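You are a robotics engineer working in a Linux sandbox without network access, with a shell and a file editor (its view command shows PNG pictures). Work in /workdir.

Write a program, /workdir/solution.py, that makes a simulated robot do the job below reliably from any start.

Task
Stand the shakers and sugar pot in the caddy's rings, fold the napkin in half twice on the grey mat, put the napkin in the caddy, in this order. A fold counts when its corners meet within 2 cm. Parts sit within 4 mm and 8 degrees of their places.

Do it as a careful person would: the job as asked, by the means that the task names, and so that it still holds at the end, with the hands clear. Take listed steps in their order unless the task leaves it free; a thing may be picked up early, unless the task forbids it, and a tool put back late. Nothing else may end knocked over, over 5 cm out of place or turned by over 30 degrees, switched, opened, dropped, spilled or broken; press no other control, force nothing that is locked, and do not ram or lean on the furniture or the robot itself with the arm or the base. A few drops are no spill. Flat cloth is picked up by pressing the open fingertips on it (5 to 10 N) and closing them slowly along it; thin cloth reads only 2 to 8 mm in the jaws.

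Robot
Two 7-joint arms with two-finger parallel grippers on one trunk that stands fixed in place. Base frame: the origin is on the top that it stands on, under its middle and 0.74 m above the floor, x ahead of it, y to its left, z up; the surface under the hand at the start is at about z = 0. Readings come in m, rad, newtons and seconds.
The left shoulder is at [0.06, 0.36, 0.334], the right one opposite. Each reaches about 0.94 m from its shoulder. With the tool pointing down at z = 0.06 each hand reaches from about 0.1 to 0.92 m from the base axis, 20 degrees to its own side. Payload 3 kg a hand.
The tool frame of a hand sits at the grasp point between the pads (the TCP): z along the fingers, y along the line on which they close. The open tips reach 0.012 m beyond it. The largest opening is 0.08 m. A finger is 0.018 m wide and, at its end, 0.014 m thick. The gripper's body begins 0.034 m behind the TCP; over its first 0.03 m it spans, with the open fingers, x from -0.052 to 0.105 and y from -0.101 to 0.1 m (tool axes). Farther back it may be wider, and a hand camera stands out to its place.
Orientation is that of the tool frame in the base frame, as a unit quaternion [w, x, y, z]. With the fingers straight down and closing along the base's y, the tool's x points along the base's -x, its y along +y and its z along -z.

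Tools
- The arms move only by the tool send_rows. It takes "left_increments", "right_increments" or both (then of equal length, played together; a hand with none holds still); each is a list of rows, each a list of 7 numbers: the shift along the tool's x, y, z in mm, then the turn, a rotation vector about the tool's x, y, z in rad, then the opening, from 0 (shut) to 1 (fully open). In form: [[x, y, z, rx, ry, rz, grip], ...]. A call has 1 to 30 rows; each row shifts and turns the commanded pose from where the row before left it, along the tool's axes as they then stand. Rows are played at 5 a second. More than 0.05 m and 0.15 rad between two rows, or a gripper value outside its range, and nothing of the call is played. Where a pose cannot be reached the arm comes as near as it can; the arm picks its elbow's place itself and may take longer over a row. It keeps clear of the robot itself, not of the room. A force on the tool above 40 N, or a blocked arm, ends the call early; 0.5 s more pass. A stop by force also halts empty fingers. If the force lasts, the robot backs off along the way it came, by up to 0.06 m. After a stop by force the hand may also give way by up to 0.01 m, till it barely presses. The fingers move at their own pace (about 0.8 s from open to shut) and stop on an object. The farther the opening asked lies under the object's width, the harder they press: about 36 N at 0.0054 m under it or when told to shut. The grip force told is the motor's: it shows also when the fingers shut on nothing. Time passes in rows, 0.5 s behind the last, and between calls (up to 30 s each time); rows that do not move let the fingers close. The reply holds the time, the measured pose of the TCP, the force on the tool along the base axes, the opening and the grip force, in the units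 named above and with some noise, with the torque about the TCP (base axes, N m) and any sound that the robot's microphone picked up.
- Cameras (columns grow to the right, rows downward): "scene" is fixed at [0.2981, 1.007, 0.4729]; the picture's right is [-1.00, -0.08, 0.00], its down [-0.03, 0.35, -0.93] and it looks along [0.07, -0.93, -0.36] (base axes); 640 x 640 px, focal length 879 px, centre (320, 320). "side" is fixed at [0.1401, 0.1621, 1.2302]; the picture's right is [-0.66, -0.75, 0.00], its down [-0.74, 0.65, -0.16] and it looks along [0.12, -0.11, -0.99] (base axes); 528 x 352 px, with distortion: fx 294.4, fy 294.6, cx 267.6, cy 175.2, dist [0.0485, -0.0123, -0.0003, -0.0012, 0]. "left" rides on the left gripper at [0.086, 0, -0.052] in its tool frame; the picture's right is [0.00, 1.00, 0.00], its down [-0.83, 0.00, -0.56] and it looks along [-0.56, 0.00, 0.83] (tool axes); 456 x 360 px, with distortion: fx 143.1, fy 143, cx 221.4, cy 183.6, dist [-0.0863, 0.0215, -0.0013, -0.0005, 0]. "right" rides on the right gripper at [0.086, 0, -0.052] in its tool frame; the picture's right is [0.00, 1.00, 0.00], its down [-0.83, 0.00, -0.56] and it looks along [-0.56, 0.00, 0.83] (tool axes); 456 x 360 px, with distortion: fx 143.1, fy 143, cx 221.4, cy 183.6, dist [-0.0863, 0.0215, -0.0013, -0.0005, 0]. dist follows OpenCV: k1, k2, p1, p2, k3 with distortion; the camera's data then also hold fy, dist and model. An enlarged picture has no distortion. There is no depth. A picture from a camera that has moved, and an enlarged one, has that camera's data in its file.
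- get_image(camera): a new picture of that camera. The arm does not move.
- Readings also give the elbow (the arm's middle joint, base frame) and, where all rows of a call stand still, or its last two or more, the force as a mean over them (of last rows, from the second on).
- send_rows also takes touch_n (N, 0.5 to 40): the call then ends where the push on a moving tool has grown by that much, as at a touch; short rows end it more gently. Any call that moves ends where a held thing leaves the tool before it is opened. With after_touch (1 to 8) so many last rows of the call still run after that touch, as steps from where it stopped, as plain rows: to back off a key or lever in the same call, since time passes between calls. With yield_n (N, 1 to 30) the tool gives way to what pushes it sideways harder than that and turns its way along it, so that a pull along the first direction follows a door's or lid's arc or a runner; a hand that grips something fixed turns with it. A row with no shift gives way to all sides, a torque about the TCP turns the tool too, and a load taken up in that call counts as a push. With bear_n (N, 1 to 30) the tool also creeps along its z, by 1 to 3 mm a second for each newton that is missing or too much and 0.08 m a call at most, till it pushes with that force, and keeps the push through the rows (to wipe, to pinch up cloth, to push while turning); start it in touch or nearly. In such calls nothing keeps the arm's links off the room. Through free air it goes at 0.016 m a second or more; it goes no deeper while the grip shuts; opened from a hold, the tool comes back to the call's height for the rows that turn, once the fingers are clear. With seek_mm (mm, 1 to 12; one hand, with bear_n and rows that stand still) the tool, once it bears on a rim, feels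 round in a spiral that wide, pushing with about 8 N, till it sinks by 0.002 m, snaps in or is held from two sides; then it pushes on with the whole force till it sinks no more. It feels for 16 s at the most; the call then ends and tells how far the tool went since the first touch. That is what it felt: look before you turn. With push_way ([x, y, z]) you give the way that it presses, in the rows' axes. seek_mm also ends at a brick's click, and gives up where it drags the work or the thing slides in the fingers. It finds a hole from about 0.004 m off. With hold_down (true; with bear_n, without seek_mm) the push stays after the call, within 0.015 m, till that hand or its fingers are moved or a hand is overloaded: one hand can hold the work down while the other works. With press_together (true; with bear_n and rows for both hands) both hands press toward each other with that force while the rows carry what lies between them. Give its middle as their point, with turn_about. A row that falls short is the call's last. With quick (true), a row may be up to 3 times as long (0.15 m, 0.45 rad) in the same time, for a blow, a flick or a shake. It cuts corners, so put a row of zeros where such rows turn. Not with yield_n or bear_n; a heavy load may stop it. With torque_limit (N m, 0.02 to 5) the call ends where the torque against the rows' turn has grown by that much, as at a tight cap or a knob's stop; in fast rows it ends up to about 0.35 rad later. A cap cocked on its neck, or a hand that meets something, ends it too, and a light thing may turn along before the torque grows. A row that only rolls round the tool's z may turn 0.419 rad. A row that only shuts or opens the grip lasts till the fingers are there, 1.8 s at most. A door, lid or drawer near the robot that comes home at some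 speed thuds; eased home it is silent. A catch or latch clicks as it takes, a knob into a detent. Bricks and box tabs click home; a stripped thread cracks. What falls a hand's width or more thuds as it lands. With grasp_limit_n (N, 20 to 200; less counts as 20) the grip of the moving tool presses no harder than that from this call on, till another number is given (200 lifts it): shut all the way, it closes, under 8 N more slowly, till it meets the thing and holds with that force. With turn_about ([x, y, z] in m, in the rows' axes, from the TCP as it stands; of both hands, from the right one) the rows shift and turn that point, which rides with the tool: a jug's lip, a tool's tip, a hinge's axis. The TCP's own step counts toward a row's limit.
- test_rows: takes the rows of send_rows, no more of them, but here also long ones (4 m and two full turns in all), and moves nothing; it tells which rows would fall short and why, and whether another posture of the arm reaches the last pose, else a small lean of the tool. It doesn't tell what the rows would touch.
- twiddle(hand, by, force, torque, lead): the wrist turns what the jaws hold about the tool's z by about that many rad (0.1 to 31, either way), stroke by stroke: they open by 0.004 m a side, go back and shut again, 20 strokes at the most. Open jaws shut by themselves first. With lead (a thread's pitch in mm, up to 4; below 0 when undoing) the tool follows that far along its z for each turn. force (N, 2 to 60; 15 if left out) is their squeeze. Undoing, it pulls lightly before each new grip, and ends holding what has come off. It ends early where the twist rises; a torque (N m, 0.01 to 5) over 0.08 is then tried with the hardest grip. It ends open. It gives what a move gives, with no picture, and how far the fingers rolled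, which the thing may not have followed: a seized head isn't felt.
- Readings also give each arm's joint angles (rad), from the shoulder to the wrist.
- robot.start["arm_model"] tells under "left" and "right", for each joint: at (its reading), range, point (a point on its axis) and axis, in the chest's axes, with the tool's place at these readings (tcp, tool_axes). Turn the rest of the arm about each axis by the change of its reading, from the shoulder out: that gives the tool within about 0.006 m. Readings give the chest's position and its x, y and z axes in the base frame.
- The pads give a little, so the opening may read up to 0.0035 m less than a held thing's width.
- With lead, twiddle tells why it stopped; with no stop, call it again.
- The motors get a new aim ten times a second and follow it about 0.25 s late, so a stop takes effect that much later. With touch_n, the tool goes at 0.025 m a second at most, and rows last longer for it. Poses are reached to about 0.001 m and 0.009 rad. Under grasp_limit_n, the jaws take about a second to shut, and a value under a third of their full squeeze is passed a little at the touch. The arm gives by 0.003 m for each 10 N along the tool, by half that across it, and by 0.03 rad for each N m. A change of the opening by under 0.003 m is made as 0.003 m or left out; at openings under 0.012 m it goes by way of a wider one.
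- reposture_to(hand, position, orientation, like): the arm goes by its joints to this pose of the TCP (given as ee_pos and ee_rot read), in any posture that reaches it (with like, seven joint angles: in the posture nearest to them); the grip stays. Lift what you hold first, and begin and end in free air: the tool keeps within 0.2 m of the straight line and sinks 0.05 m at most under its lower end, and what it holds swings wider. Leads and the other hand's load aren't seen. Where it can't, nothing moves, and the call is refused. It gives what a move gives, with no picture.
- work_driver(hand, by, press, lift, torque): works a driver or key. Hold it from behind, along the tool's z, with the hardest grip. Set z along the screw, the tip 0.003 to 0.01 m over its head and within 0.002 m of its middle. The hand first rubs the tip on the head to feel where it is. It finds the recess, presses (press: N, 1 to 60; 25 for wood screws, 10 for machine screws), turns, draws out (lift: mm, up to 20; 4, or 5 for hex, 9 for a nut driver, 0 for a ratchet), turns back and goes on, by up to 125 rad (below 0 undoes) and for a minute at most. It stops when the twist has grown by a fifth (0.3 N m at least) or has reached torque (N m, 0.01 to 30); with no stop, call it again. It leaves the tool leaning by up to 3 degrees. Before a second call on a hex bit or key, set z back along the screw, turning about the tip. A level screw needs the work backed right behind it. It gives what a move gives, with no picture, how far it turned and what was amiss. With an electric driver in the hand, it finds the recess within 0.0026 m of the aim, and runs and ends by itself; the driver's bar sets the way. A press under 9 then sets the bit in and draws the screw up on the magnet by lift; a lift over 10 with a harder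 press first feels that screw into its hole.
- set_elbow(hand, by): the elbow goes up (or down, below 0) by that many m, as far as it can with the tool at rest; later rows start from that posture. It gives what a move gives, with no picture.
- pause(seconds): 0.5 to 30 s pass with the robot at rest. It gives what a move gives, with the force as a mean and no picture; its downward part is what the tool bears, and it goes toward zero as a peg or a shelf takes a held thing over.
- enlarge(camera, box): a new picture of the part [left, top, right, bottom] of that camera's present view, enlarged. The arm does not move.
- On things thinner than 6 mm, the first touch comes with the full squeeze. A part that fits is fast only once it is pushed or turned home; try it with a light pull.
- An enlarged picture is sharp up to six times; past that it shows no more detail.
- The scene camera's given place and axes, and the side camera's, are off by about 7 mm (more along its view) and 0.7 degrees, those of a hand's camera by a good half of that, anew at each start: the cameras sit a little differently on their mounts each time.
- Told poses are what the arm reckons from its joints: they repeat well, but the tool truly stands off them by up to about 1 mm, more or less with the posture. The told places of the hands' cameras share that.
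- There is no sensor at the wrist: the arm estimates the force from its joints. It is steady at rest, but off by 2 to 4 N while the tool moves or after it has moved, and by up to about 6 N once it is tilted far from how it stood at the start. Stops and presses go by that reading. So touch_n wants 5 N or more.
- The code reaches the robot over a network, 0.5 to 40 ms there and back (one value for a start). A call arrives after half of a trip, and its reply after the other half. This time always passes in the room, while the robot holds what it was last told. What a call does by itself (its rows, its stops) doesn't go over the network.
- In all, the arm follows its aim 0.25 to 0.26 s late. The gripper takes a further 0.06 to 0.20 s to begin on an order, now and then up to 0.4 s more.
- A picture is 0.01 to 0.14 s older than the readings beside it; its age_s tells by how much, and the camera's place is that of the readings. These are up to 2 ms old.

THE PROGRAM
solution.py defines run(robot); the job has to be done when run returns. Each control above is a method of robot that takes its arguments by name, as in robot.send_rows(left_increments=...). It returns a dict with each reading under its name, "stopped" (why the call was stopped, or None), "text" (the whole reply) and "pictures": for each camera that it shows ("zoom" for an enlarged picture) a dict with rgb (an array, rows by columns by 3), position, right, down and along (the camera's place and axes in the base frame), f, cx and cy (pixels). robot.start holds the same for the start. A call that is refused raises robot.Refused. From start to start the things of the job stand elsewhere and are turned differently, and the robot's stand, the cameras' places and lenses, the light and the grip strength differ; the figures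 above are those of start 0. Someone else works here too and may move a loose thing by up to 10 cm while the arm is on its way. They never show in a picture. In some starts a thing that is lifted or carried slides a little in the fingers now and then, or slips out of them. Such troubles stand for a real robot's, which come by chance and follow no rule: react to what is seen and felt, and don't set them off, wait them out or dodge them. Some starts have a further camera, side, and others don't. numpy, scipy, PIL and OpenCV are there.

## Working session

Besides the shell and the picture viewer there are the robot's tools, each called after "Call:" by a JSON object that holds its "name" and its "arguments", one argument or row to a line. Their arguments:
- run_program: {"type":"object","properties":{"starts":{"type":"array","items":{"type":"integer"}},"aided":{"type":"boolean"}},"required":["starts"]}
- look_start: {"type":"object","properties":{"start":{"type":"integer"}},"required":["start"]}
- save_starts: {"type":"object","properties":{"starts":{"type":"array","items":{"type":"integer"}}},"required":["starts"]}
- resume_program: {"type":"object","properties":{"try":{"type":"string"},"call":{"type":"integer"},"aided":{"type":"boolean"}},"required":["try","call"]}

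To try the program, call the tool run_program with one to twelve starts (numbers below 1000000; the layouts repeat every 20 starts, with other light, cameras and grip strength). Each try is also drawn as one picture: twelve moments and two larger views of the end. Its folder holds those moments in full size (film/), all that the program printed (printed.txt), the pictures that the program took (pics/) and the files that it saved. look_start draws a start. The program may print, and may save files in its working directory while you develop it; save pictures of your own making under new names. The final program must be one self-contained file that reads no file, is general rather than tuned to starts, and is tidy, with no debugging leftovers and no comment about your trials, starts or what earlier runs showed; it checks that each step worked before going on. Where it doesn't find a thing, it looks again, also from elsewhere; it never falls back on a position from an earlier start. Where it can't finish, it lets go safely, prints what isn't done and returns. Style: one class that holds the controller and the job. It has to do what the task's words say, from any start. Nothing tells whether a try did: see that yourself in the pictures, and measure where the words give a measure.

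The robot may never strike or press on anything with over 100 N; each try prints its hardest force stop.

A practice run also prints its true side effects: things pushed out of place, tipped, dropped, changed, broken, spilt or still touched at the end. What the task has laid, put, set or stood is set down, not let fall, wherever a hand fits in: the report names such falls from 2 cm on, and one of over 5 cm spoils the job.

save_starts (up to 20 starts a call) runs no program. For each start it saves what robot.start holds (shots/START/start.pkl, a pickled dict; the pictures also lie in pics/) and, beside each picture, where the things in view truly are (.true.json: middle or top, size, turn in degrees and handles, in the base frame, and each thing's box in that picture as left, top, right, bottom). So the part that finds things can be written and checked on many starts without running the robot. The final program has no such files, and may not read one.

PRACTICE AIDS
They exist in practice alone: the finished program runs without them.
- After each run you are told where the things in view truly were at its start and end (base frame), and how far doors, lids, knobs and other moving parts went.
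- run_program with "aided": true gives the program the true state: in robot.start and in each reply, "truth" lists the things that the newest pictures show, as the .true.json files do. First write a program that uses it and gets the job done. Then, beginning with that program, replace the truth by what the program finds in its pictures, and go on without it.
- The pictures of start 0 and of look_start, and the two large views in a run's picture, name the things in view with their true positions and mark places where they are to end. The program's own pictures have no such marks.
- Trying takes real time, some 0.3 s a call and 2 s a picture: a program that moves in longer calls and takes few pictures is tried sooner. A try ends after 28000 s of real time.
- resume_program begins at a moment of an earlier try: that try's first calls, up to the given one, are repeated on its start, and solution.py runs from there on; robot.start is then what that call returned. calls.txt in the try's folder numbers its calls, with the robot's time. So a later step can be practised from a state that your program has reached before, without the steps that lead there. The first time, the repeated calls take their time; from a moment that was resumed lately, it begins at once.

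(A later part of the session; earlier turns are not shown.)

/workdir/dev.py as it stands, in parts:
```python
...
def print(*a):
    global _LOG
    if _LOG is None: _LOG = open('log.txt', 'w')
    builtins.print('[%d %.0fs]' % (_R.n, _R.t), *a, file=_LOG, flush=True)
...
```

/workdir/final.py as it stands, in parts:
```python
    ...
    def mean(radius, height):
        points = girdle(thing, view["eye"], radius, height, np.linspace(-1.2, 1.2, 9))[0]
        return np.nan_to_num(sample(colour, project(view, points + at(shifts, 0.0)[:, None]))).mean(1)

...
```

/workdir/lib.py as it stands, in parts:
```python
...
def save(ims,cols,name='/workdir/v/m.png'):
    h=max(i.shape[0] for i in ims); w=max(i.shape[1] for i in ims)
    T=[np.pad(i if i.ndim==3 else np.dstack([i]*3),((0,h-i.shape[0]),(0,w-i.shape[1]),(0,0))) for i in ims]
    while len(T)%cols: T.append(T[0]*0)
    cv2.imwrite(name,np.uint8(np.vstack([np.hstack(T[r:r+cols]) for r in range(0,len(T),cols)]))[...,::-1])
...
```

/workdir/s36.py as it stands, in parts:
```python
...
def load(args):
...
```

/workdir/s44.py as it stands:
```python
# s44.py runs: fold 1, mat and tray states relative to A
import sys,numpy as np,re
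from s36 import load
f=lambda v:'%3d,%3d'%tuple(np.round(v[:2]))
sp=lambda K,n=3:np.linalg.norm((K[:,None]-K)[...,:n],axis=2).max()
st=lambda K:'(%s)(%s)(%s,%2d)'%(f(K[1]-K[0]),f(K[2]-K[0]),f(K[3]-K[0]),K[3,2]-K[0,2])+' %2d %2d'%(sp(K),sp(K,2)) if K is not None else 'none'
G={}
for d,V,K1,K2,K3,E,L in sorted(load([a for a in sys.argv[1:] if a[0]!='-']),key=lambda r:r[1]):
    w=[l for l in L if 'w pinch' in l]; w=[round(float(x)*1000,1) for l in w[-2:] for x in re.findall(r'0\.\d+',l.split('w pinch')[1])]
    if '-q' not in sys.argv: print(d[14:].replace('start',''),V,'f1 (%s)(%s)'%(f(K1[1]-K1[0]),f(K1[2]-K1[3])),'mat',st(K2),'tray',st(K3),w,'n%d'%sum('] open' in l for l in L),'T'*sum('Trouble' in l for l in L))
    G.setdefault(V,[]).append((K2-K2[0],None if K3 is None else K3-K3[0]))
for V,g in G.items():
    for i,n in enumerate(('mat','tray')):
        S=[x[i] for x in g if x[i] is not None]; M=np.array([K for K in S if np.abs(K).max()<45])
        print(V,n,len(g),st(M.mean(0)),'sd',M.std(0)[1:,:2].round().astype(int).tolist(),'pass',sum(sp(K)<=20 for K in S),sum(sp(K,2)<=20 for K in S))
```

```bash
cd /workdir && python3 s44.py 146 147 | cut -c1-150; cat src/05_const.py
```

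```text
146_40 0 f1 ( -9, -8)(-13, -3) mat ( -9, -8)( -4,-12)( 95,134, 5) 176 176 tray (-16,  4)( -8, -2)( -5,  4, 5) 16 16 [3.1, 9.9, 2.5] n39 
146_42 0 f1 (-10,-11)(-21,-15) mat ( -9,-13)( 10,-24)(101,106, 2) 162 162 tray (-15, -1)(-11,-15)( 47, 33,17) 77 75 [3.0, 10.6, 9.2] n39 
146_44 0 f1 ( -5, -9)(-10,  6) mat ( -5,-10)( -4, 21)(  7, -4,10) 31 31 tray (-18, 12)(-13, 23)( -1, -7,11) 33 32 [3.9, 4.9, 3.1] n37 
146_46 0 f1 ( -8,-12)(-12,  1) mat (-24,-23)(-39,-17)( -8,-29,15) 43 42 tray (-24,-22)(-42,-21)( 10,-17,13) 52 52 [3.0, 3.0, 3.2] n39 
146_48 0 f1 ( -8,-11)(-14,  0) mat ( -8,-13)( -5, -7)(109,117, 5) 174 174 tray (-13, -2)( -9,  2)( -7,  0, 5) 13 13 [3.4, 8.7, 3.1] n39 
146_50 0 f1 (-10,-12)(-12, -3) mat (-10,-16)( -8,-24)(  3,-19,12) 25 25 tray (-14, -6)(-12,-14)( -8, -4,10) 18 18 [3.4, 3.4, 3.1] n37 
147_52 0 f1 (-11,  2)(-16,  0) mat (-12,  0)(-12, -4)( -3, -4,15) 17 12 tray none [3.0, 2.5, 2.9] n42 
147_55 0 f1 ( -8, -7)(-14,  1) mat (-10, -8)(-12, -3)(  2, -4,13) 19 14 tray none [3.0, 2.8, 3.0] n44 
147_58 0 f1 ( -9, -1)(-14,  3) mat (-12, -6)(-15,  1)(  3, -3,14) 22 18 tray none [2.8, 2.2, 3.1] n44 
147_60 0 f1 ( -9, -5)(-13,  1) mat (-11, -4)(-12, -5)(  0, -3,17) 20 13 tray none [4.1, 2.2, 3.1] n44 
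147_63 0 f1 ( -7,-10)(-10, -1) mat ( -8, -8)( -6, -8)(  1, -4, 9) 12 11 tray none [4.5, 3.8, 3.2] n44 
146_41 1 f1 ( -8, -5)(-12,  4) mat ( -9, -7)( -3, -1)(  5, -7,12) 18 14 tray (-15,  1)(-12, 14)(-11, 12,10) 19 18 [2.8, 3.0, 3.2] n39 
146_43 1 f1 ( -5,-16)( -9, -6) mat ( -4,-18)(  9,-30)( 90,149,19) 197 196 tray (-10,-10)( -3,-21)(112,142,24) 200 199 [3.2, 9.7, 2.9] n36 T
146_45 1 f1 (-11, -1)(-15, -3) mat (-12, -2)(-15, -2)(-12, -3,10) 15 15 tray (-16,  5)(-17,  2)(-12,  1,12) 17 17 [3.8, 2.4, 3.5] n37 
146_47 1 f1 (-10, -6)(-14, -7) mat (-10, -8)( -5,-16)(  0,-11,14) 17 16 tray (-11,  0)( -5, -4)( -5, -7, 7) 11 11 [2.9, 2.5, 2.7] n39 
146_49 1 f1 ( -8,-16)(-10, -1) mat ( -9,-23)( -6,-25)( 11,-27, 8) 30 29 tray (-11,-16)( -6,-20)( 11,-23, 8) 26 25 [4.1, 3.5, 3.2] n39 
146_51 1 f1 ( -8,-13)(-15, -4) mat ( -8,-15)(  0,-22)( 15,-19,11) 26 24 tray ( -9, -7)(  0,-11)(  5, -7,11) 17 14 [3.4, 4.0, 3.0] n39 
147_53 1 f1 (-10, -4)(-13,  1) mat (-12, -4)( -5, -2)(  8, -4,16) 25 20 tray none [4.2, 2.7, 2.3] n44 
147_56 1 f1 (-10, -1)(-13,  1) mat ( -9, -6)(-10, -9)(  7,-10,12) 20 17 tray none [3.0, 2.9, 2.9] n42 
147_59 1 f1 ( -9, -9)(-16,  1) mat ( -9,-10)( -6,-13)(  4,-10,12) 17 14 tray none [3.5, 2.7, 4.3] n44 
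147_61 1 f1 ( -3,-13)( -4,  4) mat ( -5,-24)( -3,-10)( 21,-40,11) 46 45 tray none [3.4, 2.9, 3.5] n31 
147_54 2 f1 ( -9, -8)(-17,-10) mat (-11, -9)(-11,-12)( -8, -3,12) 16 16 tray none [3.2, 2.8, 2.7] n44 
147_57 2 f1 ( -7, -4)(-13,  4) mat (-10, -5)(-20,  0)(  4, -2,16) 28 24 tray none [3.8, 2.8, 3.2] n44 
147_62 2 f1 ( -7, -8)(-11,  0) mat ( -6, -9)(-16, -6)(  0, -7, 4) 17 17 tray none [3.5, 3.1, 7.7] n44 T
0 mat 11 (-12, -9)(-14, -5)(  1, -9,13) 17 14 sd [[5, 7], [10, 12], [4, 9]] pass 3 5
0 tray 11 (-17, -3)(-17, -2)( -2, -5, 8) 17 17 sd [[4, 11], [13, 15], [7, 7]] pass 3 3
1 mat 10 ( -9,-11)( -6,-11)(  7,-15,11) 19 16 sd [[2, 8], [4, 8], [9, 11]] pass 4 6
1 tray 10 (-12, -3)( -8, -4)( -2, -5, 9) 13 12 sd [[3, 7], [6, 12], [9, 11]] pass 4 4
2 mat 3 ( -9, -8)(-16, -6)( -1, -4,10) 17 16 sd [[2, 2], [4, 5], [5, 2]] pass 2 2
OTHER = {"left": "right", "right": "left"}
FULL_OPENING, CLEAR_HEIGHT, STEEP = 0.08, 0.15, 0.9
WRIST_MIDDLE, WRIST_RANGE = {"left": -0.785, "right": 0.785}, 2.7
SURVEY_POSES = (("right", (0.27, 0.24), (0.09, -0.28)), ("right", (0.27, 0.24), (0.05, -0.08)),
                ("left", (0.27, 0.24), (0.15, 0.23)), ("right", (0.3, -0.15), (0.12, -0.15)),
                ("left", (0.45, 0.2), (0.0, 0.12)), ("right", (0.4, -0.15), (0.03, 0.15)))

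# The caddy's shape in its own frame: origin in the tray's middle, rings toward -x.
TRAY_HALF, TRAY_WALL, CADDY_FLOOR, CADDY_TOP = 0.1155, 0.004, 0.005, 0.026
RING_WALL = 0.0027
RINGS = (("shaker", (-0.147, -0.0777), 0.019), ("sugar pot", (-0.147, 0.0), 0.026),
         ("shaker", (-0.147, 0.0777), 0.019))

# Outline and rims (radius, height) of each thing, and where its colour speaks for or against it (the same, weight).
THINGS = {
    "shaker": {"radius": 0.017, "hold": 0.049, "rims": ((0.0158, 0.0555),),
               "outline": ((0.0165, 0.0), (0.017, 0.05), (0.0158, 0.0655), (0.012, 0.07), (0.007, 0.073)),
               "bands": ((0.017, 0.036, 0.33), (0.017, 0.041, 0.33), (0.017, 0.046, 0.33), (0.047, 0.036, -1.0),
                         (0.008, 0.065, -1.0))},
    "sugar pot": {"radius": 0.024, "hold": 0.046, "rims": ((0.022, 0.049), (0.022, 0.053)),
                  "outline": ((0.0235, 0.0), (0.024, 0.045), (0.022, 0.053)),
                  "bands": ((0.024, 0.012, 0.3), (0.024, 0.03, 0.4), (0.024, 0.039, -0.5), (0.024, 0.046, 0.7),
                            (0.054, 0.016, -1.0), (0.008, 0.065, -1.0))},
}
THING_TOP = 0.073
# Where, from a ring's middle, a thing is lowered until it goes in.
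FEELING_ROUND = [radius * np.array([np.cos(angle), np.sin(angle)]) for radius, count in ((0, 1), (0.003, 6), (0.0057, 10))
                 for angle in np.arange(count) * 2 * np.pi / count]
ANY_YAW = (None, *np.arange(24) * np.pi / 12)
Thing = namedtuple("Thing", "kind place yaw floor")
Corner = namedtuple("Corner", "point inward merit index")
NAPKIN = 0.335
# A grip: where the inner fingertip stands, the level direction from the outer tip to it, the direction along the edge
# away from the corner, how far that place is from the edge (flap) and from the corner (margin), and the tips' gap.
Grip = namedtuple("Grip", "place inward along rotation flap margin gap")
MARGIN, FLAP, RUN_UP, STROKE = 0.02, 0.035, 0.021, 0.074
SLIDE_MARGIN, FOLD_MARGIN, DOUBLE_MARGINS, DOUBLE_FLAP = 0.025, 0.04, (0.022, 0.033), 0.044
SPINE_FLAP, SPINE_SHIFT = 0.047, 0.025
# The tool's height with its fingertips on the bare mat.
TIP_HEIGHT, TIP_THICKNESS = 0.012, 0.014
# To pinch so many layers: how much lower the tool aims, and how much higher the inner fingertip is than the outer.
PINCHES = {1: (0.0015, 0.0008), 2: (0.0014, 0.002), 4: (0.003, 0.0008)}
# A layer of the cloth, lying loose and under a fingertip.
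LAYER, SQUASHED = 0.002, 0.0008
# For each fold, the arc on which the held edge comes down: how far short of its place, and how high.
LANDINGS = (((0.115, 0.1), (0.085, 0.07), (0.058, 0.043), (0.036, 0.026), (0.026, 0.022), (0.016, 0.019),
             (0.007, 0.015), (0.001, 0.01)),
            ((0.07, 0.112), (0.046, 0.082), (0.028, 0.047), (0.019, 0.026), (0.016, 0.022), (0.008, 0.019),
             (0.004, 0.015), (0.001, 0.01)))
# The way of the held edge before the second fold: how far back from the farthest place, and how high.
RAISING = ((0.0, 0.19), (0.02, 0.125), (0.04, 0.115))
# For each fold, how much farther and inward the hands go, for the cloth that the pinch and the fold take up.
ALLOWANCES = ({"left": (0.02, -0.0105), "right": (0.011, 0.0065)},
              {"left": (0.006, 0.0015), "right": (0.004, -0.0015)})
# Where, from its middle, the open fingers press the first fold flat.
CREASING = (0.047, -0.047, -0.094, 0.094)
PACES = (0.015, 0.008)
# How much of the lower half's sliding, early in the second fold, the hands follow.
FOLLOW = 0.7
# To trail the hanging napkin face down: how far in from the mat's left edge the hands are, how high, and their lean.
UNFURL = ((0.0, 0.35, 0.35), (0.03, 0.315, 0.35), (0.11, 0.27, 0.35), (0.24, 0.12, 0.15), (0.29, 0.07, 0.05))
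# To lift it from there and drape it face up: how far back from the lane's end the hands are, how high, and their lean.
DRAPE = ((0.06, 0.15, 0.2), (0.05, 0.25, 0.4), (0.0, 0.37, 0.5), (0.0, 0.35, 0.5), (0.03, 0.315, 0.5), (0.11, 0.27, 0.35),
         (0.22, 0.16, 0.1))
# The way of the folded napkin's closed edge into the tray: how far short of its place, and how high.
TRAIL = 0.045
OVER_RIM = ((0.17, 0.075), (0.06, 0.075), (0.03, 0.055), (0.003, 0.025), (0.0, 0.012), (0.0, CADDY_FLOOR + 0.004))
# In the tray: where the top corner belongs, from the outermost one, and how near and how far right the fingers may press.
TOP_INSET, NUDGE_BOUNDS = np.array([0.008, 0.003]), np.array([-0.068, -0.093])
ROUNDS, TURNS, NUDGES = 16, 4, 6/workdir/s44.py:15: RuntimeWarning: Mean of empty slice.
  print(V,n,len(g),st(M.mean(0)),'sd',M.std(0)[1:,:2].round().astype(int).tolist(),'pass',sum(sp(K)<=20 for K in S),sum(sp(K,2)<=20 for K in S))
numpy/_core/_methods.py:144: RuntimeWarning: invalid value encountered in scalar divide
  ret = ret.dtype.type(ret / rcount)
Traceback (most recent call last):
  File "/workdir/s44.py", line 15, in <module>
    print(V,n,len(g),st(M.mean(0)),'sd',M.std(0)[1:,:2].round().astype(int).tolist(),'pass',sum(sp(K)<=20 for K in S),sum(sp(K,2)<=20 for K in S))
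                     ~~^^^^^^^^^^^
  File "/workdir/s44.py", line 6, in <lambda>
    st=lambda K:'(%s)(%s)(%s,%2d)'%(f(K[1]-K[0]),f(K[2]-K[0]),f(K[3]-K[0]),K[3,2]-K[0,2])+' %2d %2d'%(sp(K),sp(K,2)) if K is not None else 'none'
                                      ~^^^
IndexError: invalid index to scalar variable.
```

```bash
cd /workdir && diff <(grep -v '#D' runs/147_start52/solution.py) <(grep -v '#D' runs/149_start76/solution.py) | grep -v "^---" | cut -c1-160 | head -150
```

```text
66c66
<               {"left": (0.006, 0.0035), "right": (0.004, -0.0035)})
>               {"left": (0.006, 0.0015), "right": (0.004, -0.0015)})
80c80,82
< ROUNDS, TURNS = 16, 4
> # In the tray: where the top corner belongs, from the outermost one, and how near and how far right the fingers may press.
> TOP_INSET, NUDGE_BOUNDS = np.array([0.008, 0.003]), np.array([-0.068, -0.093])
> ROUNDS, TURNS, NUDGES = 16, 4, 6
573a576,598
> def outer_corner(outline):
>     """How far toward the near right, along each axis, any corner of the twice folded napkin reaches."""
>     depth = outline.sum(1)
>     return outline[depth < depth.min() + 0.013].min(0)
> 
> 
> def top_corner(view, frame, outer):
>     """The top layer's corner in a frame: where two edges, lit within and shaded without, enclose plain cloth."""
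>     grid = floor_grid(outer - 0.008, outer + 0.07, 0.0005)
>     pixels = project(view, at(in_frame(frame, grid), CADDY_FLOOR + 0.011))
>     shade = cv2.GaussianBlur(np.nan_to_num(sample(log_colour(view, 0.8)[..., :2].mean(2), pixels)), (0, 0), 1.0)
>     lines = [np.float32(cv2.line(np.zeros((29, 41), np.uint8), (0, 14), (40, end), 1)) / 41 for end in range(0, 29, 2)]
> 
>     def edge(image):
>         rise = np.clip(np.gradient(image, axis=0) / 0.04, -0.5, 1.0)
>         return np.max([cv2.filter2D(rise, -1, line, anchor=(0, 14)) for line in lines], 0).clip(0)
> 
>     near, right = edge(shade), edge(shade.T).T
>     within = ndimage.maximum_filter(np.maximum(near, right), 40, origin=-20)[10:110, 10:110]
>     score = np.sqrt(near * right)[:100, :100] - 0.5 * within
>     return grid[np.unravel_index(np.argmax(score), score.shape)] if score.max() > 0.15 else None
> 
> 
709c734,735
<         self.tried, self.stretched, self.creased = [], False, False
>         self.tried = []
>         self.stretched = self.creased = self.squared = False
1551c1577
<         reach = np.abs(turned(outline - self.caddy[:2], -self.caddy[2])).max()
>         reach = np.abs(self.in_tray_frame(outline)).max()
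1553a1580,1626
>     def in_tray_frame(self, points):
>         return turned(points - self.caddy[:2], -self.caddy[2])
> 
>     def see_corners(self, outer):
>         """Look closely at the napkin's corners in the tray. Returns the outermost and the top one, in its frame."""
>         inward, corner = direction(self.caddy[2] + np.pi / 4), in_frame(self.caddy, outer)
>         self.travel("right", at(corner + 0.086 * inward, 0.105), pointing_down(heading(inward)), FULL_OPENING, 0.105)
>         outline = self.cloth_in(self.look("right", corner + 0.015 * inward, 0.05, 0.02), CADDY_FLOOR + 0.003)
>         if outline is None:
>             raise RuntimeError("the napkin isn't where it was")
>         self.move({"right": [(at(corner - 0.014 * inward, 0.105),)]})
>         outer = outer_corner(self.in_tray_frame(outline))
>         return outer, top_corner(self.look("right", corner + 0.015 * inward, 0.05, 0.02), self.caddy, outer)
> 
>     def nudge(self, place, shift):
>         """Press the shut fingertips on the napkin at a place in the tray, and draw its upper layers along."""
>         place = np.maximum(place, NUDGE_BOUNDS - np.minimum(shift, 0))
>         grip = Grip(in_frame(self.caddy, place), unit(turned(shift, self.caddy[2])), None,
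>                     pointing_down(self.caddy[2] + np.pi), 0.0, 0.0, 0.0)
>         pressed, far = CADDY_FLOOR + 0.0012, length(shift)
>         self.travel("right", *waypoint(grip, 0.0, 0.05), height=0.105)
>         self.bend_wrist("right")
>         self.carry({"right": grip}, [(0.0, pressed + z) for z in (0.03, 0.02, 0.012, 0.006, 0.002, 0.0, 0.0)]
>                    + [(part * far, pressed) for part in (0.25, 0.5, 0.75, 1.0, 1.0, 1.0)]
>                    + [(far, pressed + z) for z in (0.003, 0.01, 0.03, 0.07)], 0.02)
> 
>     def square_up(self, outline):
>         """Bring the corners together again, which the way over the tray's wall has fanned out a little.
> 
>         The bottom layers cling to the tray. The upper ones are drawn in until the outermost corner stays behind, and
>         the top one is then set a little inside that.
>         """
>         outer, drawn = outer_corner(self.in_tray_frame(outline)), -np.inf
>         for _ in range(NUDGES):
>             outer, top = self.see_corners(outer)
>             if top is None:
>                 return
>             miss = outer + TOP_INSET - top
>             if outer[0] > drawn + 0.003 and miss[0] > -0.017:
>                 self.nudge(top + (0.1, 0.03), np.array([0.011, 0.0]))
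>                 drawn = outer[0]
>             elif length(miss) > 0.004:
>                 self.nudge(top + (0.024 if miss[1] < -0.005 else 0.045), miss * min(1.0, 0.025 / length(miss)))
>                 drawn = np.inf
>             else:
>                 return
> 
1570c1643,1647
<                     return
>                     if self.squared:
>                         return
>                     self.squared = True
>                     self.square_up(outline)
>                     continue
1681,1724d1757
< def views(job, corner, floor, tag):
<     d = direction(np.pi / 4)
<     job.travel("right", at(corner - 0.014 * d, floor + 0.1), pointing_down(np.pi / 4), FULL_OPENING, height=0.12)
<     job.look("right", corner + 0.015 * d, 0.05, 0.02)
<     job.move({"right": [(at(corner + 0.086 * d, floor + 0.1),)]})
<     job.look("right", corner + 0.015 * d, 0.05, 0.02)
<     return trueK(job, tag, False)
< def nudge(job, name, start, shift, z, step=0.003):
<     shift = np.array(shift, float); floor = CADDY_FLOOR
<     start = np.maximum(start, in_frame(job.caddy, (-0.1, -0.092)))
<     grip = Grip(start, unit(shift), None, pointing_down(np.pi), 0, 0, 0)
<     job.travel("right", *waypoint(grip, 0.0, floor + 0.05), height=0.05 if job.position("right")[2] < 0.09 else 0.12)
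<     job.bend_wrist("right")
<     z += floor
<     job.carry({"right": grip}, [(0.0, z + h) for h in (0.04, 0.03, 0.02, 0.012, 0.006, 0.002, 0.0, 0.0, 0.0)], 0.02)
<     f = job.reading["right_ft_force"]
<     job.carry({"right": grip}, [(length(shift), z)] * 3, step)
<     print("nudge", name, (shift * 1000).round(1).tolist(), np.round(f, 1).tolist(), np.round(job.reading["right_ft_force"], 1).tolist())
<     trueK(job, "pressed")
<     job.carry({"right": grip}, [(length(shift), z + h) for h in (0.003, 0.01, 0.03, 0.05)], 0.02)
<     return trueK(job, "after")[[1, 0, 3, 2], :2]
< def act(job, K, name):
<     A, B, C, D = K; lo = K.min(0)
<     if name == "edge": s = lo + (-0.013, 0.01); s[0] = max(s[0], in_frame(job.caddy, (-0.1, -0.09))[0]); return nudge(job, name, s, (max(0.003, A[0] - 0.011 -
<     if name == "strip": return nudge(job, name, np.array([D[0] - 0.01, C[1] + 0.018]), (0.01, 0), 0.0003)
<     kind, way = name.split(":"); shift = 0.012 * np.array({"+x": (1, 0), "-x": (-1, 0), "+y": (0, 1), "-y": (0, -1)}[way])
<     place, z, step = {"deep": ((0.045, 0.045), 0.0, 0.003), "med": ((0.045, 0.045), 0.0027, 0.003), "near": ((0.016, 0.022), 0.001, 0.003),
<                       "fast": ((0.045, 0.045), 0.001, 0.012), "slow": ((0.045, 0.045), 0.001, 0.0007), "far": ((0.1, 0.03), 0.001, 0.003)}[kind]
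<     return nudge(job, name, D + place - shift / 2 * (kind != "near"), shift, z, step)
< PLANS = (["edge", "deep:+x", "med:-x", "near:+y", "near:-y", "slow:+x", "fast:-x"],
<          ["strip", "near:+x", "med:-x", "deep:+y", "deep:-y", "far:+x", "near:-x"],
<          ["deep:+x", "med:-x", "edge", "near:+x", "near:-x", "fast:+x", "slow:-x"])
< class Job2(CaddyJob):
<     def put_in_caddy(self, corners):
<         super().put_in_caddy(corners)
<         self.park("left")
<         K = trueK(self, "x"); corner = K.mean(0)[:2]
<         K = views(self, corner, CADDY_FLOOR, "tray0")[[1, 0, 3, 2], :2]
<         if self.turns or np.ptp(K, axis=0).max() > 0.05: raise KeyError
<         for i, name in enumerate(PLANS[layout(self) % 3]):
<             K = act(self, K, name)
<             if i in (0, 3, 6): views(self, corner, CADDY_FLOOR, "tray%d" % (i + 1))
<         raise KeyError
< CaddyJob = Job2
1727c1760
<     job = begin(robot); print('VAR', layout(job) % 3)
>     job = begin(robot); print('VAR', 0)
```

```bash
cd /workdir && cat s42.py; python3 s42.py 147 149 | cut -c1-200
```

```text
import sys,numpy as np,re,ast
from s36 import load
f=lambda K:' '.join('(%3d,%3d)'%tuple(np.round(K[j,:2])) for j in (1,2,3))
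rows=[]
for d,V,K1,K2,K3,E,L in load(sys.argv[1:]):
    tags=[t for t,_ in E]
    if 'before' not in tags or np.abs(K2-K2[0]).max()>45: continue
    b=tags.index('before'); S=[E[b-2][1],E[b-1][1],E[b][1],E[b+1][1],E[b+2][1]]; S=[K-K[0] for K in S]
    i=[k for k,l in enumerate(L) if 'K before' in l][0]
    w=[l for l in L[:i] if 'w pinch' in l][-1]; p=[l for l in L[:i] if '] press' in l][-1]
    w=float(re.findall(r'0\.\d+',w.split('w pinch')[1])[0])*1000; p=[float(x) for x in re.findall(r'-?\d+\.\d+',p.split('press')[1].replace('np.float64',''))]
    rows.append((w,'%s w %.1f z %.1f F %2.0f mat %s | held %s | rim %s | rel %s'%(d[14:].replace('start',''),w,p[0]*1000,p[1],f(S[0]),f(S[2]-S[0]),f(S[3]-S[2]),f(S[4]-S[3]))))
for w,s in sorted(rows): print(s)
147_53 w 2.3 z 14.2 F  8 mat (-12, -4) ( -5, -2) (  8, -4) | held (  0,  1) (  2,  0) (  1,  0) | rim ( -7, 13) ( -7, 15) (-14, 20) | rel ( -1,  0) ( -1,  0) ( -2, -1)
147_54 w 2.7 z 14.2 F 10 mat (-11, -9) (-11,-12) ( -8, -3) | held ( -2,  3) ( -2,  3) ( -1,  0) | rim ( -5, 19) ( -8, 25) (-13, 28) | rel ( -1,  0) ( -1,  0) ( -1,  1)
149_83 w 2.7 z 14.4 F  9 mat ( -6,-18) ( -7,-13) ( 10,-14) | held ( -4,  2) ( -3,  4) ( -3,  1) | rim ( -3, 13) ( -8, 20) (-17, 27) | rel (  0,  0) ( -1,  0) ( -3,  0)
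147_52 w 2.9 z 14.4 F 11 mat (-12,  0) (-12, -4) ( -3, -4) | held (  0,  0) (  2,  0) (  3,  1) | rim ( -4,  6) (  0,  7) ( -7, 11) | rel (  0,  0) ( -1,  0) (  1, -1)
147_56 w 2.9 z 13.9 F 10 mat ( -9, -6) (-10, -9) (  7,-10) | held ( -1,  2) ( -2,  2) ( -3, -3) | rim (  1,  1) (  1,  1) ( -5,  5) | rel ( -1,  2) ( -2,  1) ( -1,  1)
149_80 w 2.9 z 14.6 F  9 mat ( -9,-10) (  0, -1) (  2, -4) | held ( -2,  4) ( -2, -1) ( -2, -3) | rim (-10, 16) (-10, 15) (-10, 16) | rel ( -1, -1) ( -1, -2) ( -1, -1)
149_87 w 2.9 z 14.7 F 11 mat (-12, -8) (-13, -9) ( -4, -5) | held ( -2,  4) ( -1,  4) ( -1,  2) | rim ( -7, 22) ( -8, 24) (-15, 27) | rel ( -1,  0) ( -2, -1) ( -1,  0)
147_55 w 3.0 z 14.4 F 10 mat (-10, -8) (-12, -3) (  2, -4) | held (  0,  1) (  0,  1) (  3,  2) | rim (  0,  4) (  0,  4) ( -6,  9) | rel ( -1,  0) ( -1,  0) (  0,  0)
149_77 w 3.0 z 13.9 F 10 mat ( -7, -5) (-14,  0) (  3, -6) | held ( -1,  4) (  2,  6) ( -4, -3) | rim ( -8, 16) ( -9, 12) (-11, 15) | rel (  0,  0) ( -1, -1) ( -1,  0)
149_85 w 3.0 z 14.5 F  7 mat (-11, -8) (-10, -7) (  7, -7) | held ( -2,  4) ( -1,  2) ( -2, -3) | rim ( -8, 15) (-10, 16) (-14, 20) | rel (  0, -1) (  0,  0) ( -2,  0)
147_58 w 3.1 z 14.6 F  8 mat (-12, -6) (-15,  1) (  3, -3) | held (  0,  1) (  1,  1) ( -1, -1) | rim ( -2,  7) (-10, 14) (-17, 22) | rel (  1, -1) (  0, -2) ( -1, -1)
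147_60 w 3.1 z 14.2 F  8 mat (-11, -4) (-12, -5) (  0, -3) | held ( -1,  2) ( -1,  1) (  2,  0) | rim ( -3,  4) ( -3,  7) ( -9, 12) | rel (  0,  0) ( -1,  0) ( -1,  1)
147_57 w 3.2 z 14.3 F  7 mat (-10, -5) (-20,  0) (  4, -2) | held ( -1,  1) (  1,  3) ( -1, -3) | rim ( -2,  3) ( -1,  2) (  1,  6) | rel (  0,  0) (  0,  0) ( -1,  1)
147_63 w 3.2 z 14.6 F 10 mat ( -8, -8) ( -6, -8) (  1, -4) | held (  0,  0) ( -1,  0) (  2, -1) | rim ( -2,  4) ( -2,  5) ( -4,  6) | rel (  0,  0) ( -1,  0) ( -1,  1)
149_78 w 3.2 z 14.6 F 13 mat (-11, -2) (-17,  3) ( -7, -1) | held (  0,  1) (  1,  1) (  0,  0) | rim ( -2,  1) ( -7,  9) (-12, 11) | rel (  0,  0) (  0,  0) (  1,  1)
149_84 w 3.2 z 14.7 F  7 mat ( -9, -7) (-20,  4) ( -9,  0) | held ( -1,  1) (  1,  1) (  0,  0) | rim ( -1,  1) ( -2, -4) ( -3, -1) | rel (  0,  0) ( -1,  0) (  0,  0)
149_81 w 3.4 z 15.2 F  9 mat ( -1,-16) ( -4,-13) ( 16,-18) | held ( -1, -1) (  3, -2) ( -1, -3) | rim ( -1, 11) ( -7, 13) (-15, 18) | rel (  0,  0) (  0,  0) (  1,  0)
147_61 w 3.5 z 14.7 F  8 mat ( -5,-24) ( -3,-10) ( 21,-40) | held ( -3,  0) ( -1, -1) ( -5, -3) | rim (  3,  6) (  1,  6) ( -1, 16) | rel (  0, -1) ( -1, -1) ( -2, -1)
149_82 w 3.6 z 14.9 F 11 mat ( -8, -6) ( -2,  0) (  4, -1) | held ( -2,  2) (  1,  0) (  3, -1) | rim ( -4, 11) ( -6, 11) ( -9, 17) | rel ( -1,  0) ( -1, -1) ( -2, -1)
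149_76 w 3.8 z 13.6 F  8 mat (-11, -6) (-13,-10) ( -4, -1) | held ( -1,  3) ( -1,  3) (  1, -1) | rim ( -4, 10) ( -5, 17) (-11, 21) | rel ( -1,  1) ( -1,  0) ( -2,  0)
149_86 w 4.0 z 14.0 F  7 mat ( -7,-18) ( -5,-20) ( 13,-17) | held ( -4,  4) ( -4,  2) ( -3, -3) | rim ( -1,  1) ( -2,  8) ( -7, 13) | rel (  0, -1) (  0, -1) ( -1,  0)
147_59 w 4.3 z 14.1 F  6 mat ( -9,-10) ( -6,-13) (  4,-10) | held ( -2,  2) ( -3,  2) ( -4, -1) | rim ( -2,  7) ( -1,  7) ( -2, 11) | rel (  0,  1) (  0,  1) ( -1,  1)
149_79 w 4.8 z 14.6 F 10 mat ( -5,-12) (-25,-11) (-20,-12) | held ( -3,  1) ( -3,  5) ( -2,  4) | rim ( -6, 21) ( -6, 15) ( -7, 19) | rel ( -1,  0) ( -1, -1) ( -1, -1)
147_62 w 7.7 z 14.6 F  9 mat ( -6, -9) (-16, -6) (  0, -7) | held ( -3,  2) ( -1,  3) ( -3, -2) | rim ( -1,  4) ( -3,  1) ( -5,  9) | rel (  0,  1) (  0,  1) ( -1,  2)
```

```bash
cd /workdir && cat > s46.py <<'EOF'
# s46.py runs: radius / angle of corners about the transfer pinch, held vs laid
import sys,re,ast,numpy as np
from s36 import load
R=[]
for d,V,K1,K2,K3,E,L in load([a for a in sys.argv[1:] if a[0]!='-']):
    tags=[t for t,_ in E]
    if 'before' not in tags or np.abs(K2-K2[0]).max()>45: continue
    b=tags.index('before'); H,Lk=E[b-1][1],E[b+1][1]
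    i=[k for k,l in enumerate(L) if 'K before' in l][0]
    w=float(re.findall(r'0\.\d+',[l for l in L[:i] if 'w pinch' in l][-1].split('w pinch')[1])[0])*1000
    T=np.array(ast.literal_eval([l for l in L[:i] if '] tcp' in l][-1].split('tcp ')[1]))[0]*1000
    P=np.array([591,176.]) if int(d.split('start')[1])%20!=13 else np.array([541,126.])
    pol=lambda K,p:(np.linalg.norm(K[:,:2]-p,axis=1),np.degrees(np.arctan2(*(p-K[:,:2]).T)))
    r0,a0=pol(H,T[:2]); r1,a1=pol(Lk,P); R.append(np.r_[r1-r0,a1-a0])
    if '-q' not in sys.argv: print(d[14:].replace('start',''),V,'w %.1f'%w,'r0',r0.round(),'dr',(r1-r0).round(),'a0',a0.round(),'da',(a1-a0).round())
R=np.array(R); print(R.mean(0).round(1),R.std(0).round(1))
EOF
python3 s46.py 147 149; grep -n "def astride" -A22 src/45_hand.py; grep -n "def spine_grip" -A10 src/*.py; grep -n "def waypoint" -A10 src/*.py
```

```text
147_52 0 w 2.9 r0 [154. 161. 164. 157.] dr [12.  7.  4.  5.] a0 [38. 41. 40. 37.] da [-13. -11. -12.  -9.]
147_53 1 w 2.3 r0 [163. 174. 167. 160.] dr [14.  2.  2.  3.] a0 [35. 37. 35. 31.] da [-12.  -7.  -7.  -5.]
147_54 2 w 2.7 r0 [151. 165. 168. 160.] dr [22.  7.  3.  4.] a0 [40. 42. 41. 42.] da [-14.  -7.  -5.  -4.]
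147_55 0 w 3.0 r0 [152. 164. 161. 150.] dr [14.  9.  8. 10.] a0 [35. 36. 37. 33.] da [-12. -10. -10.  -9.]
147_56 1 w 2.9 r0 [152. 160. 164. 158.] dr [7. 5. 5. 9.] a0 [32. 34. 33. 28.] da [-5. -4. -4. -2.]
147_57 2 w 3.2 r0 [147. 156. 158. 148.] dr [10.  8.  7.  6.] a0 [32. 34. 38. 29.] da [1. 2. 2. 2.]
147_58 0 w 3.1 r0 [151. 163. 160. 154.] dr [16.  8.  5.  4.] a0 [34. 37. 39. 32.] da [-11.  -9.  -6.  -2.]
147_59 1 w 4.3 r0 [151. 165. 165. 157.] dr [10.  5.  5.  5.] a0 [38. 39. 37. 35.] da [-5. -2. -1. -1.]
147_60 0 w 3.1 r0 [155. 166. 168. 156.] dr [9. 5. 3. 5.] a0 [46. 48. 48. 45.] da [-13. -10. -10.  -8.]
147_61 1 w 3.5 r0 [151. 173. 161. 172.] dr [6. 2. 2. 2.] a0 [47. 43. 46. 33.] da [-14. -12. -13.  -9.]
147_62 2 w 7.7 r0 [150. 161. 165. 159.] dr [14. 10. 11. 10.] a0 [37. 37. 40. 35.] da [-9. -7. -7. -5.]
147_63 0 w 3.2 r0 [152. 164. 163. 154.] dr [4. 1. 1. 2.] a0 [42. 42. 42. 40.] da [-9. -7. -6. -6.]
149_76 0 w 3.8 r0 [151. 163. 168. 156.] dr [18.  9.  4.  5.] a0 [44. 45. 45. 44.] da [-14. -10.  -8.  -7.]
149_77 0 w 3.0 r0 [148. 156. 155. 152.] dr [ 7. -1.  1.  7.] a0 [40. 41. 44. 37.] da [-1.  6.  5.  6.]
149_78 0 w 3.2 r0 [155. 163. 163. 161.] dr [16. 14.  7. 10.] a0 [34. 37. 40. 36.] da [-9. -8. -5. -4.]
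149_79 0 w 4.8 r0 [142. 155. 167. 162.] dr [21.  5.  6.  6.] a0 [35. 34. 41. 39.] da [-9. -2. -3. -2.]
149_80 0 w 2.9 r0 [150. 164. 152. 155.] dr [ 8. -1.  2.  2.] a0 [39. 40. 38. 37.] da [-8. -0. -0. -1.]
149_81 0 w 3.4 r0 [145. 159. 158. 154.] dr [14.  7.  6.  8.] a0 [33. 31. 31. 24.] da [-11.  -8.  -6.  -2.]
149_82 0 w 3.6 r0 [161. 171. 163. 158.] dr [10.  3.  4.  3.] a0 [39. 40. 39. 37.] da [-5. -1. -1.  1.]
149_83 0 w 2.7 r0 [149. 167. 164. 155.] dr [16.  7.  2.  3.] a0 [39. 37. 38. 33.] da [-10.  -4.  -2.   2.]
149_84 0 w 3.2 r0 [154. 166. 165. 160.] dr [4. 3. 4. 6.] a0 [40. 41. 47. 43.] da [-10.  -8.  -9.  -9.]
149_85 0 w 3.0 r0 [149. 162. 162. 152.] dr [12.  3.  3.  6.] a0 [41. 43. 42. 37.] da [-9. -3. -2. -0.]
149_86 0 w 4.0 r0 [151. 170. 170. 157.] dr [6. 4. 1. 3.] a0 [41. 40. 39. 33.] da [-6. -4. -3. -1.]
149_87 0 w 2.9 r0 [149. 162. 164. 155.] dr [20.  2.  1.  4.] a0 [37. 39. 39. 37.] da [-11.  -3.  -3.  -0.]
[12.1  5.2  4.   5.2 -9.  -5.4 -4.8 -3. ] [5.1 3.5 2.5 2.4 3.9 4.4 4.2 4. ]
src/40_napkin.py:176:def spine_grip(corners):
src/40_napkin.py-177-    """A grip on all layers of the twice folded napkin, at its left edge and toward the second fold."""
src/40_napkin.py-178-    along = unit(corners[2] - corners[3])
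src/40_napkin.py-179-    return Grip(corners[2:].mean(0) + SPINE_SHIFT * along - SPINE_FLAP * left_of(along), -left_of(along), along,
src/40_napkin.py-180-                pointing_down(heading(along)), SPINE_FLAP, NAPKIN / 4, min(SPINE_FLAP + RUN_UP, FULL_OPENING))
src/40_napkin.py-181-
src/40_napkin.py-182-
src/40_napkin.py-183-def crease_grip(outline, place):
src/40_napkin.py-184-    """A grip with both open fingertips on the halved napkin's fold, at a place along it from its middle."""
src/40_napkin.py-185-    start, end = quadrangle(outline)[2:]
src/40_napkin.py-186-    middle, along = (start + end) / 2, unit(end - start)
src/40_napkin.py:206:def waypoint(grip, ahead, z, opening=0.0, tilt=0.0):
src/40_napkin.py-207-    """The hand some way inward of a grip, with its tips at a height and the inner one higher than the other by tilt."""
src/40_napkin.py-208-    height = TIP_HEIGHT + abs(grip.rotation.apply([0.008, 0.0, 0.0])[2]) + z
src/40_napkin.py-209-    lean = tilt / (max(opening, 0.02) + TIP_THICKNESS)
src/40_napkin.py-210-    return at(grip.place + ahead * grip.inward, height), leaning(grip.rotation, lean, -grip.inward), opening
src/40_napkin.py-211-
src/40_napkin.py-212-
src/40_napkin.py-213-def astride(grip, layers=1, part=1.0, z=0.0):
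src/40_napkin.py-214-    """The waypoint with the inner fingertip pressed on the cloth, and the outer one a part of its gap away."""
src/40_napkin.py-215-    press, tilt = PINCHES[layers]
src/40_napkin.py-216-    return waypoint(grip, -part * grip.gap / 2, z - press, part * grip.gap, tilt)
```

```bash
cd /workdir && cat > s47.py <<'EOF'
# s47.py runs: transfer shift of B,C,D rel. A per variant
import sys,re,ast,numpy as np
from s36 import load
for run in sys.argv[1:]:
    G={}
    for d,V,K1,K2,K3,E,L in load([run]):
        tags=[t for t,_ in E]
        if 'before' not in tags or np.abs(K2-K2[0]).max()>45: continue
        b=tags.index('before'); K=[K for t,K in E[b:] if t in('seen2','tray0','x')]
        if not K: continue
        D=(K[0]-K[0][0])-(K2-K2[0])
        if np.abs(D).max()<45: G.setdefault(V,[]).append(np.r_[D[1:,:2].ravel(),(K2[1]-K2[0])[:2]])
    for V,g in sorted(G.items()): g=np.array(g); print(run,V,len(g),'mean',g.mean(0).round().astype(int),'sd',g.std(0).round().astype(int),'By',g[:,1].astype(int))
EOF
python3 s47.py 131 132 133 135 136 137 138 139 140 141 142 143 144 146 147 148 149 2>&1 | cut -c1-190
```

```text
142 0 6 mean [ -4  10  -7  11 -10  12  -8 -10] sd [4 8 6 6 7 6 2 2] By [ 1  5  8  8 27  8]
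142 1 5 mean [-11   9  -1 -13 -10 -10  -4  -7] sd [ 8 12  6 13 12 10  8  9] By [-4 22  0 25  2]
143 0 6 mean [ -3   5  -2   5  -6   6 -10  -7] sd [1 2 1 3 5 4 1 3] By [5 5 8 5 2 7]
143 1 6 mean [-3  7 -2  9 -6 12 -9 -7] sd [1 3 2 5 3 5 3 4] By [ 3 12  6  4  7  9]
144 0 6 mean [ -2   4  -4   7  -7  10  -8 -10] sd [1 3 4 6 5 6 2 3] By [6 6 0 7 3 1]
144 1 4 mean [ -7  13  -7  18 -11  19  -6 -11] sd [ 4  7  5 11  6 10  1  3] By [20  9  3 19]
146 0 3 mean [ -6  11  -7   9  -9  12 -13 -16] sd [ 5  8  3 10  5  4  8  5] By [22  2 10]
146 1 5 mean [ -3   8  -2   9  -5   8 -10 -11] sd [2 0 3 4 6 6 1 7] By [8 7 8 7 8]
147 0 5 mean [ -2   6  -4   8  -7  12 -11  -5] sd [1 1 3 3 6 5 1 3] By [6 5 7 6 4]
147 1 4 mean [ -3   8  -4   8 -10  11  -9 -11] sd [3 4 2 5 3 6 2 8] By [14  5 10  5]
147 2 3 mean [-5 11 -5 13 -8 14 -9 -8] sd [ 2  8  5 11  6 11  2  2] By [22  4  7]
148 0 6 mean [-2  7 -4  6  6 10  2  9] sd [2 5 3 5 7 6 1 1] By [ 9  3  4  2  9 15]
148 1 5 mean [-1  9 -4 10  2  8  0  8] sd [3 5 5 5 4 6 2 3] By [ 4  2 11 12 14]
149 0 12 mean [ -7  14  -8  14 -13  16  -8 -10] sd [3 8 3 8 5 8 3 5] By [14 20  2 22 19 10 13 15  2 18  4 26]
```

```bash
cd /workdir && cat sn.py | head -30; grep -nE "K (held|before|laid)|aim4|w pinch" runs/149_start77/log.txt | tail -5 | cut -c1-120; sed -n '108,126p' runs/149_start77/calls.txt
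```

```text
from lib import *
import re
# sn.py cols size pattern runs : raw pictures whose log line matches
cols,size=int(sys.argv[1]),int(sys.argv[2]); ims=[]
for run in sorted(sum([glob.glob('/workdir/runs/'+a) for a in sys.argv[4:]],[]),key=lambda d:(d[:17],int(d.split('start')[1]))):
    for l in open(run+'/log.txt'):
        if '   pic ' in l and re.search(sys.argv[3],l):
            n=int(re.match(r'\[(\d+)',l).group(1)); im=pickle.load(open(run+'/p%03d.pkl'%n,'rb'))['rgb']
            im=cv2.resize(np.uint8(im),None,fx=size/im.shape[1],fy=size/im.shape[1],interpolation=cv2.INTER_AREA); cv2.putText(im,run.split('start')[1]+':%d'%n,(3,14),0,.5,(255,0,0)); ims.append(im)
save(ims,cols)
79:[112 240s] aim4 [[14.0, -3.0], [10.0, -12.0], [2.0, 1.0], [-1.0, 2.0]]
81:[114 247s] w pinch [0.003]
84:[115 247s] K held [[413, -264, 2], [420, -260, 1], [423, -267, 15], [407, -258, 1]] open 0.22 top 0.061 gaps [8, 23, 
85:[117 250s] K before [[463, -133, 2], [471, -132, 1], [470, -141, 13], [459, -126, 2]] open 0.2 top 0.088 gaps [8, 22,
86:[120 257s] K laid [[478, 70, 6], [494, 55, 6], [482, 61, 13], [473, 73, 6]] open 0.23 top 0.053 gaps [22, 17, 6, 15, 
108 234.2 s send_rows
109 235.8 s reposture_to
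110 235.8 s test_rows
111 240.3 s send_rows
112 240.3 s enlarge
113 246.1 s send_rows
114 247.0 s send_rows
115 247.0 s enlarge
116 249.9 s send_rows
117 249.9 s get_image
118 256.4 s send_rows
119 257.3 s send_rows
120 257.3 s get_image
121 260.6 s send_rows
122 262.4 s send_rows
123 265.6 s send_rows
124 270.2 s send_rows
125 270.2 s enlarge
126 272.3 s send_rows
```

```bash
cd /workdir && cat > s48.py <<'EOF'
from lib import *
import re
# s48.py cols size back runs: the last left picture before 'K before' (back=1) or the one before that (2)
cols,size,back=map(int,sys.argv[1:4]); ims=[]
for a in sys.argv[4:]:
  for run in sorted(glob.glob('/workdir/runs/'+a)):
    L=open(run+'/log.txt').read().split('\n'); i=[k for k,l in enumerate(L) if 'K before' in l][0]
    l=[l for l in L[:i] if '   pic ' in l][-back]
    n=int(re.match(r'\[(\d+)',l).group(1)); im=pickle.load(open(run+'/p%03d.pkl'%n,'rb'))['rgb']
    im=cv2.resize(np.uint8(im),None,fx=size/im.shape[1],fy=size/im.shape[1],interpolation=cv2.INTER_AREA); cv2.putText(im,run.split('start')[1]+':%d'%n,(3,14),0,.5,(255,0,0)); ims.append(im)
save(ims,cols)
EOF
python3 s48.py 4 420 1 149_start77 149_start79 149_start87 149_start80 149_start78 149_start84 149_start86 147_start55; grep -n "def save" -A8 lib.py
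```

```text
8:def save(ims,cols,name='/workdir/v/m.png'):
9-    h=max(i.shape[0] for i in ims); w=max(i.shape[1] for i in ims)
10-    T=[np.pad(i if i.ndim==3 else np.dstack([i]*3),((0,h-i.shape[0]),(0,w-i.shape[1]),(0,0))) for i in ims]
11-    while len(T)%cols: T.append(T[0]*0)
12-    cv2.imwrite(name,np.uint8(np.vstack([np.hstack(T[r:r+cols]) for r in range(0,len(T),cols)]))[...,::-1])
13-def P(run,n):
14-    p=pickle.load(open(f'/workdir/runs/{run}/p{n:03d}.pkl','rb')); return make_view(p,p['mount'])
15-def pics(run,tag=''):
16-    import re
```

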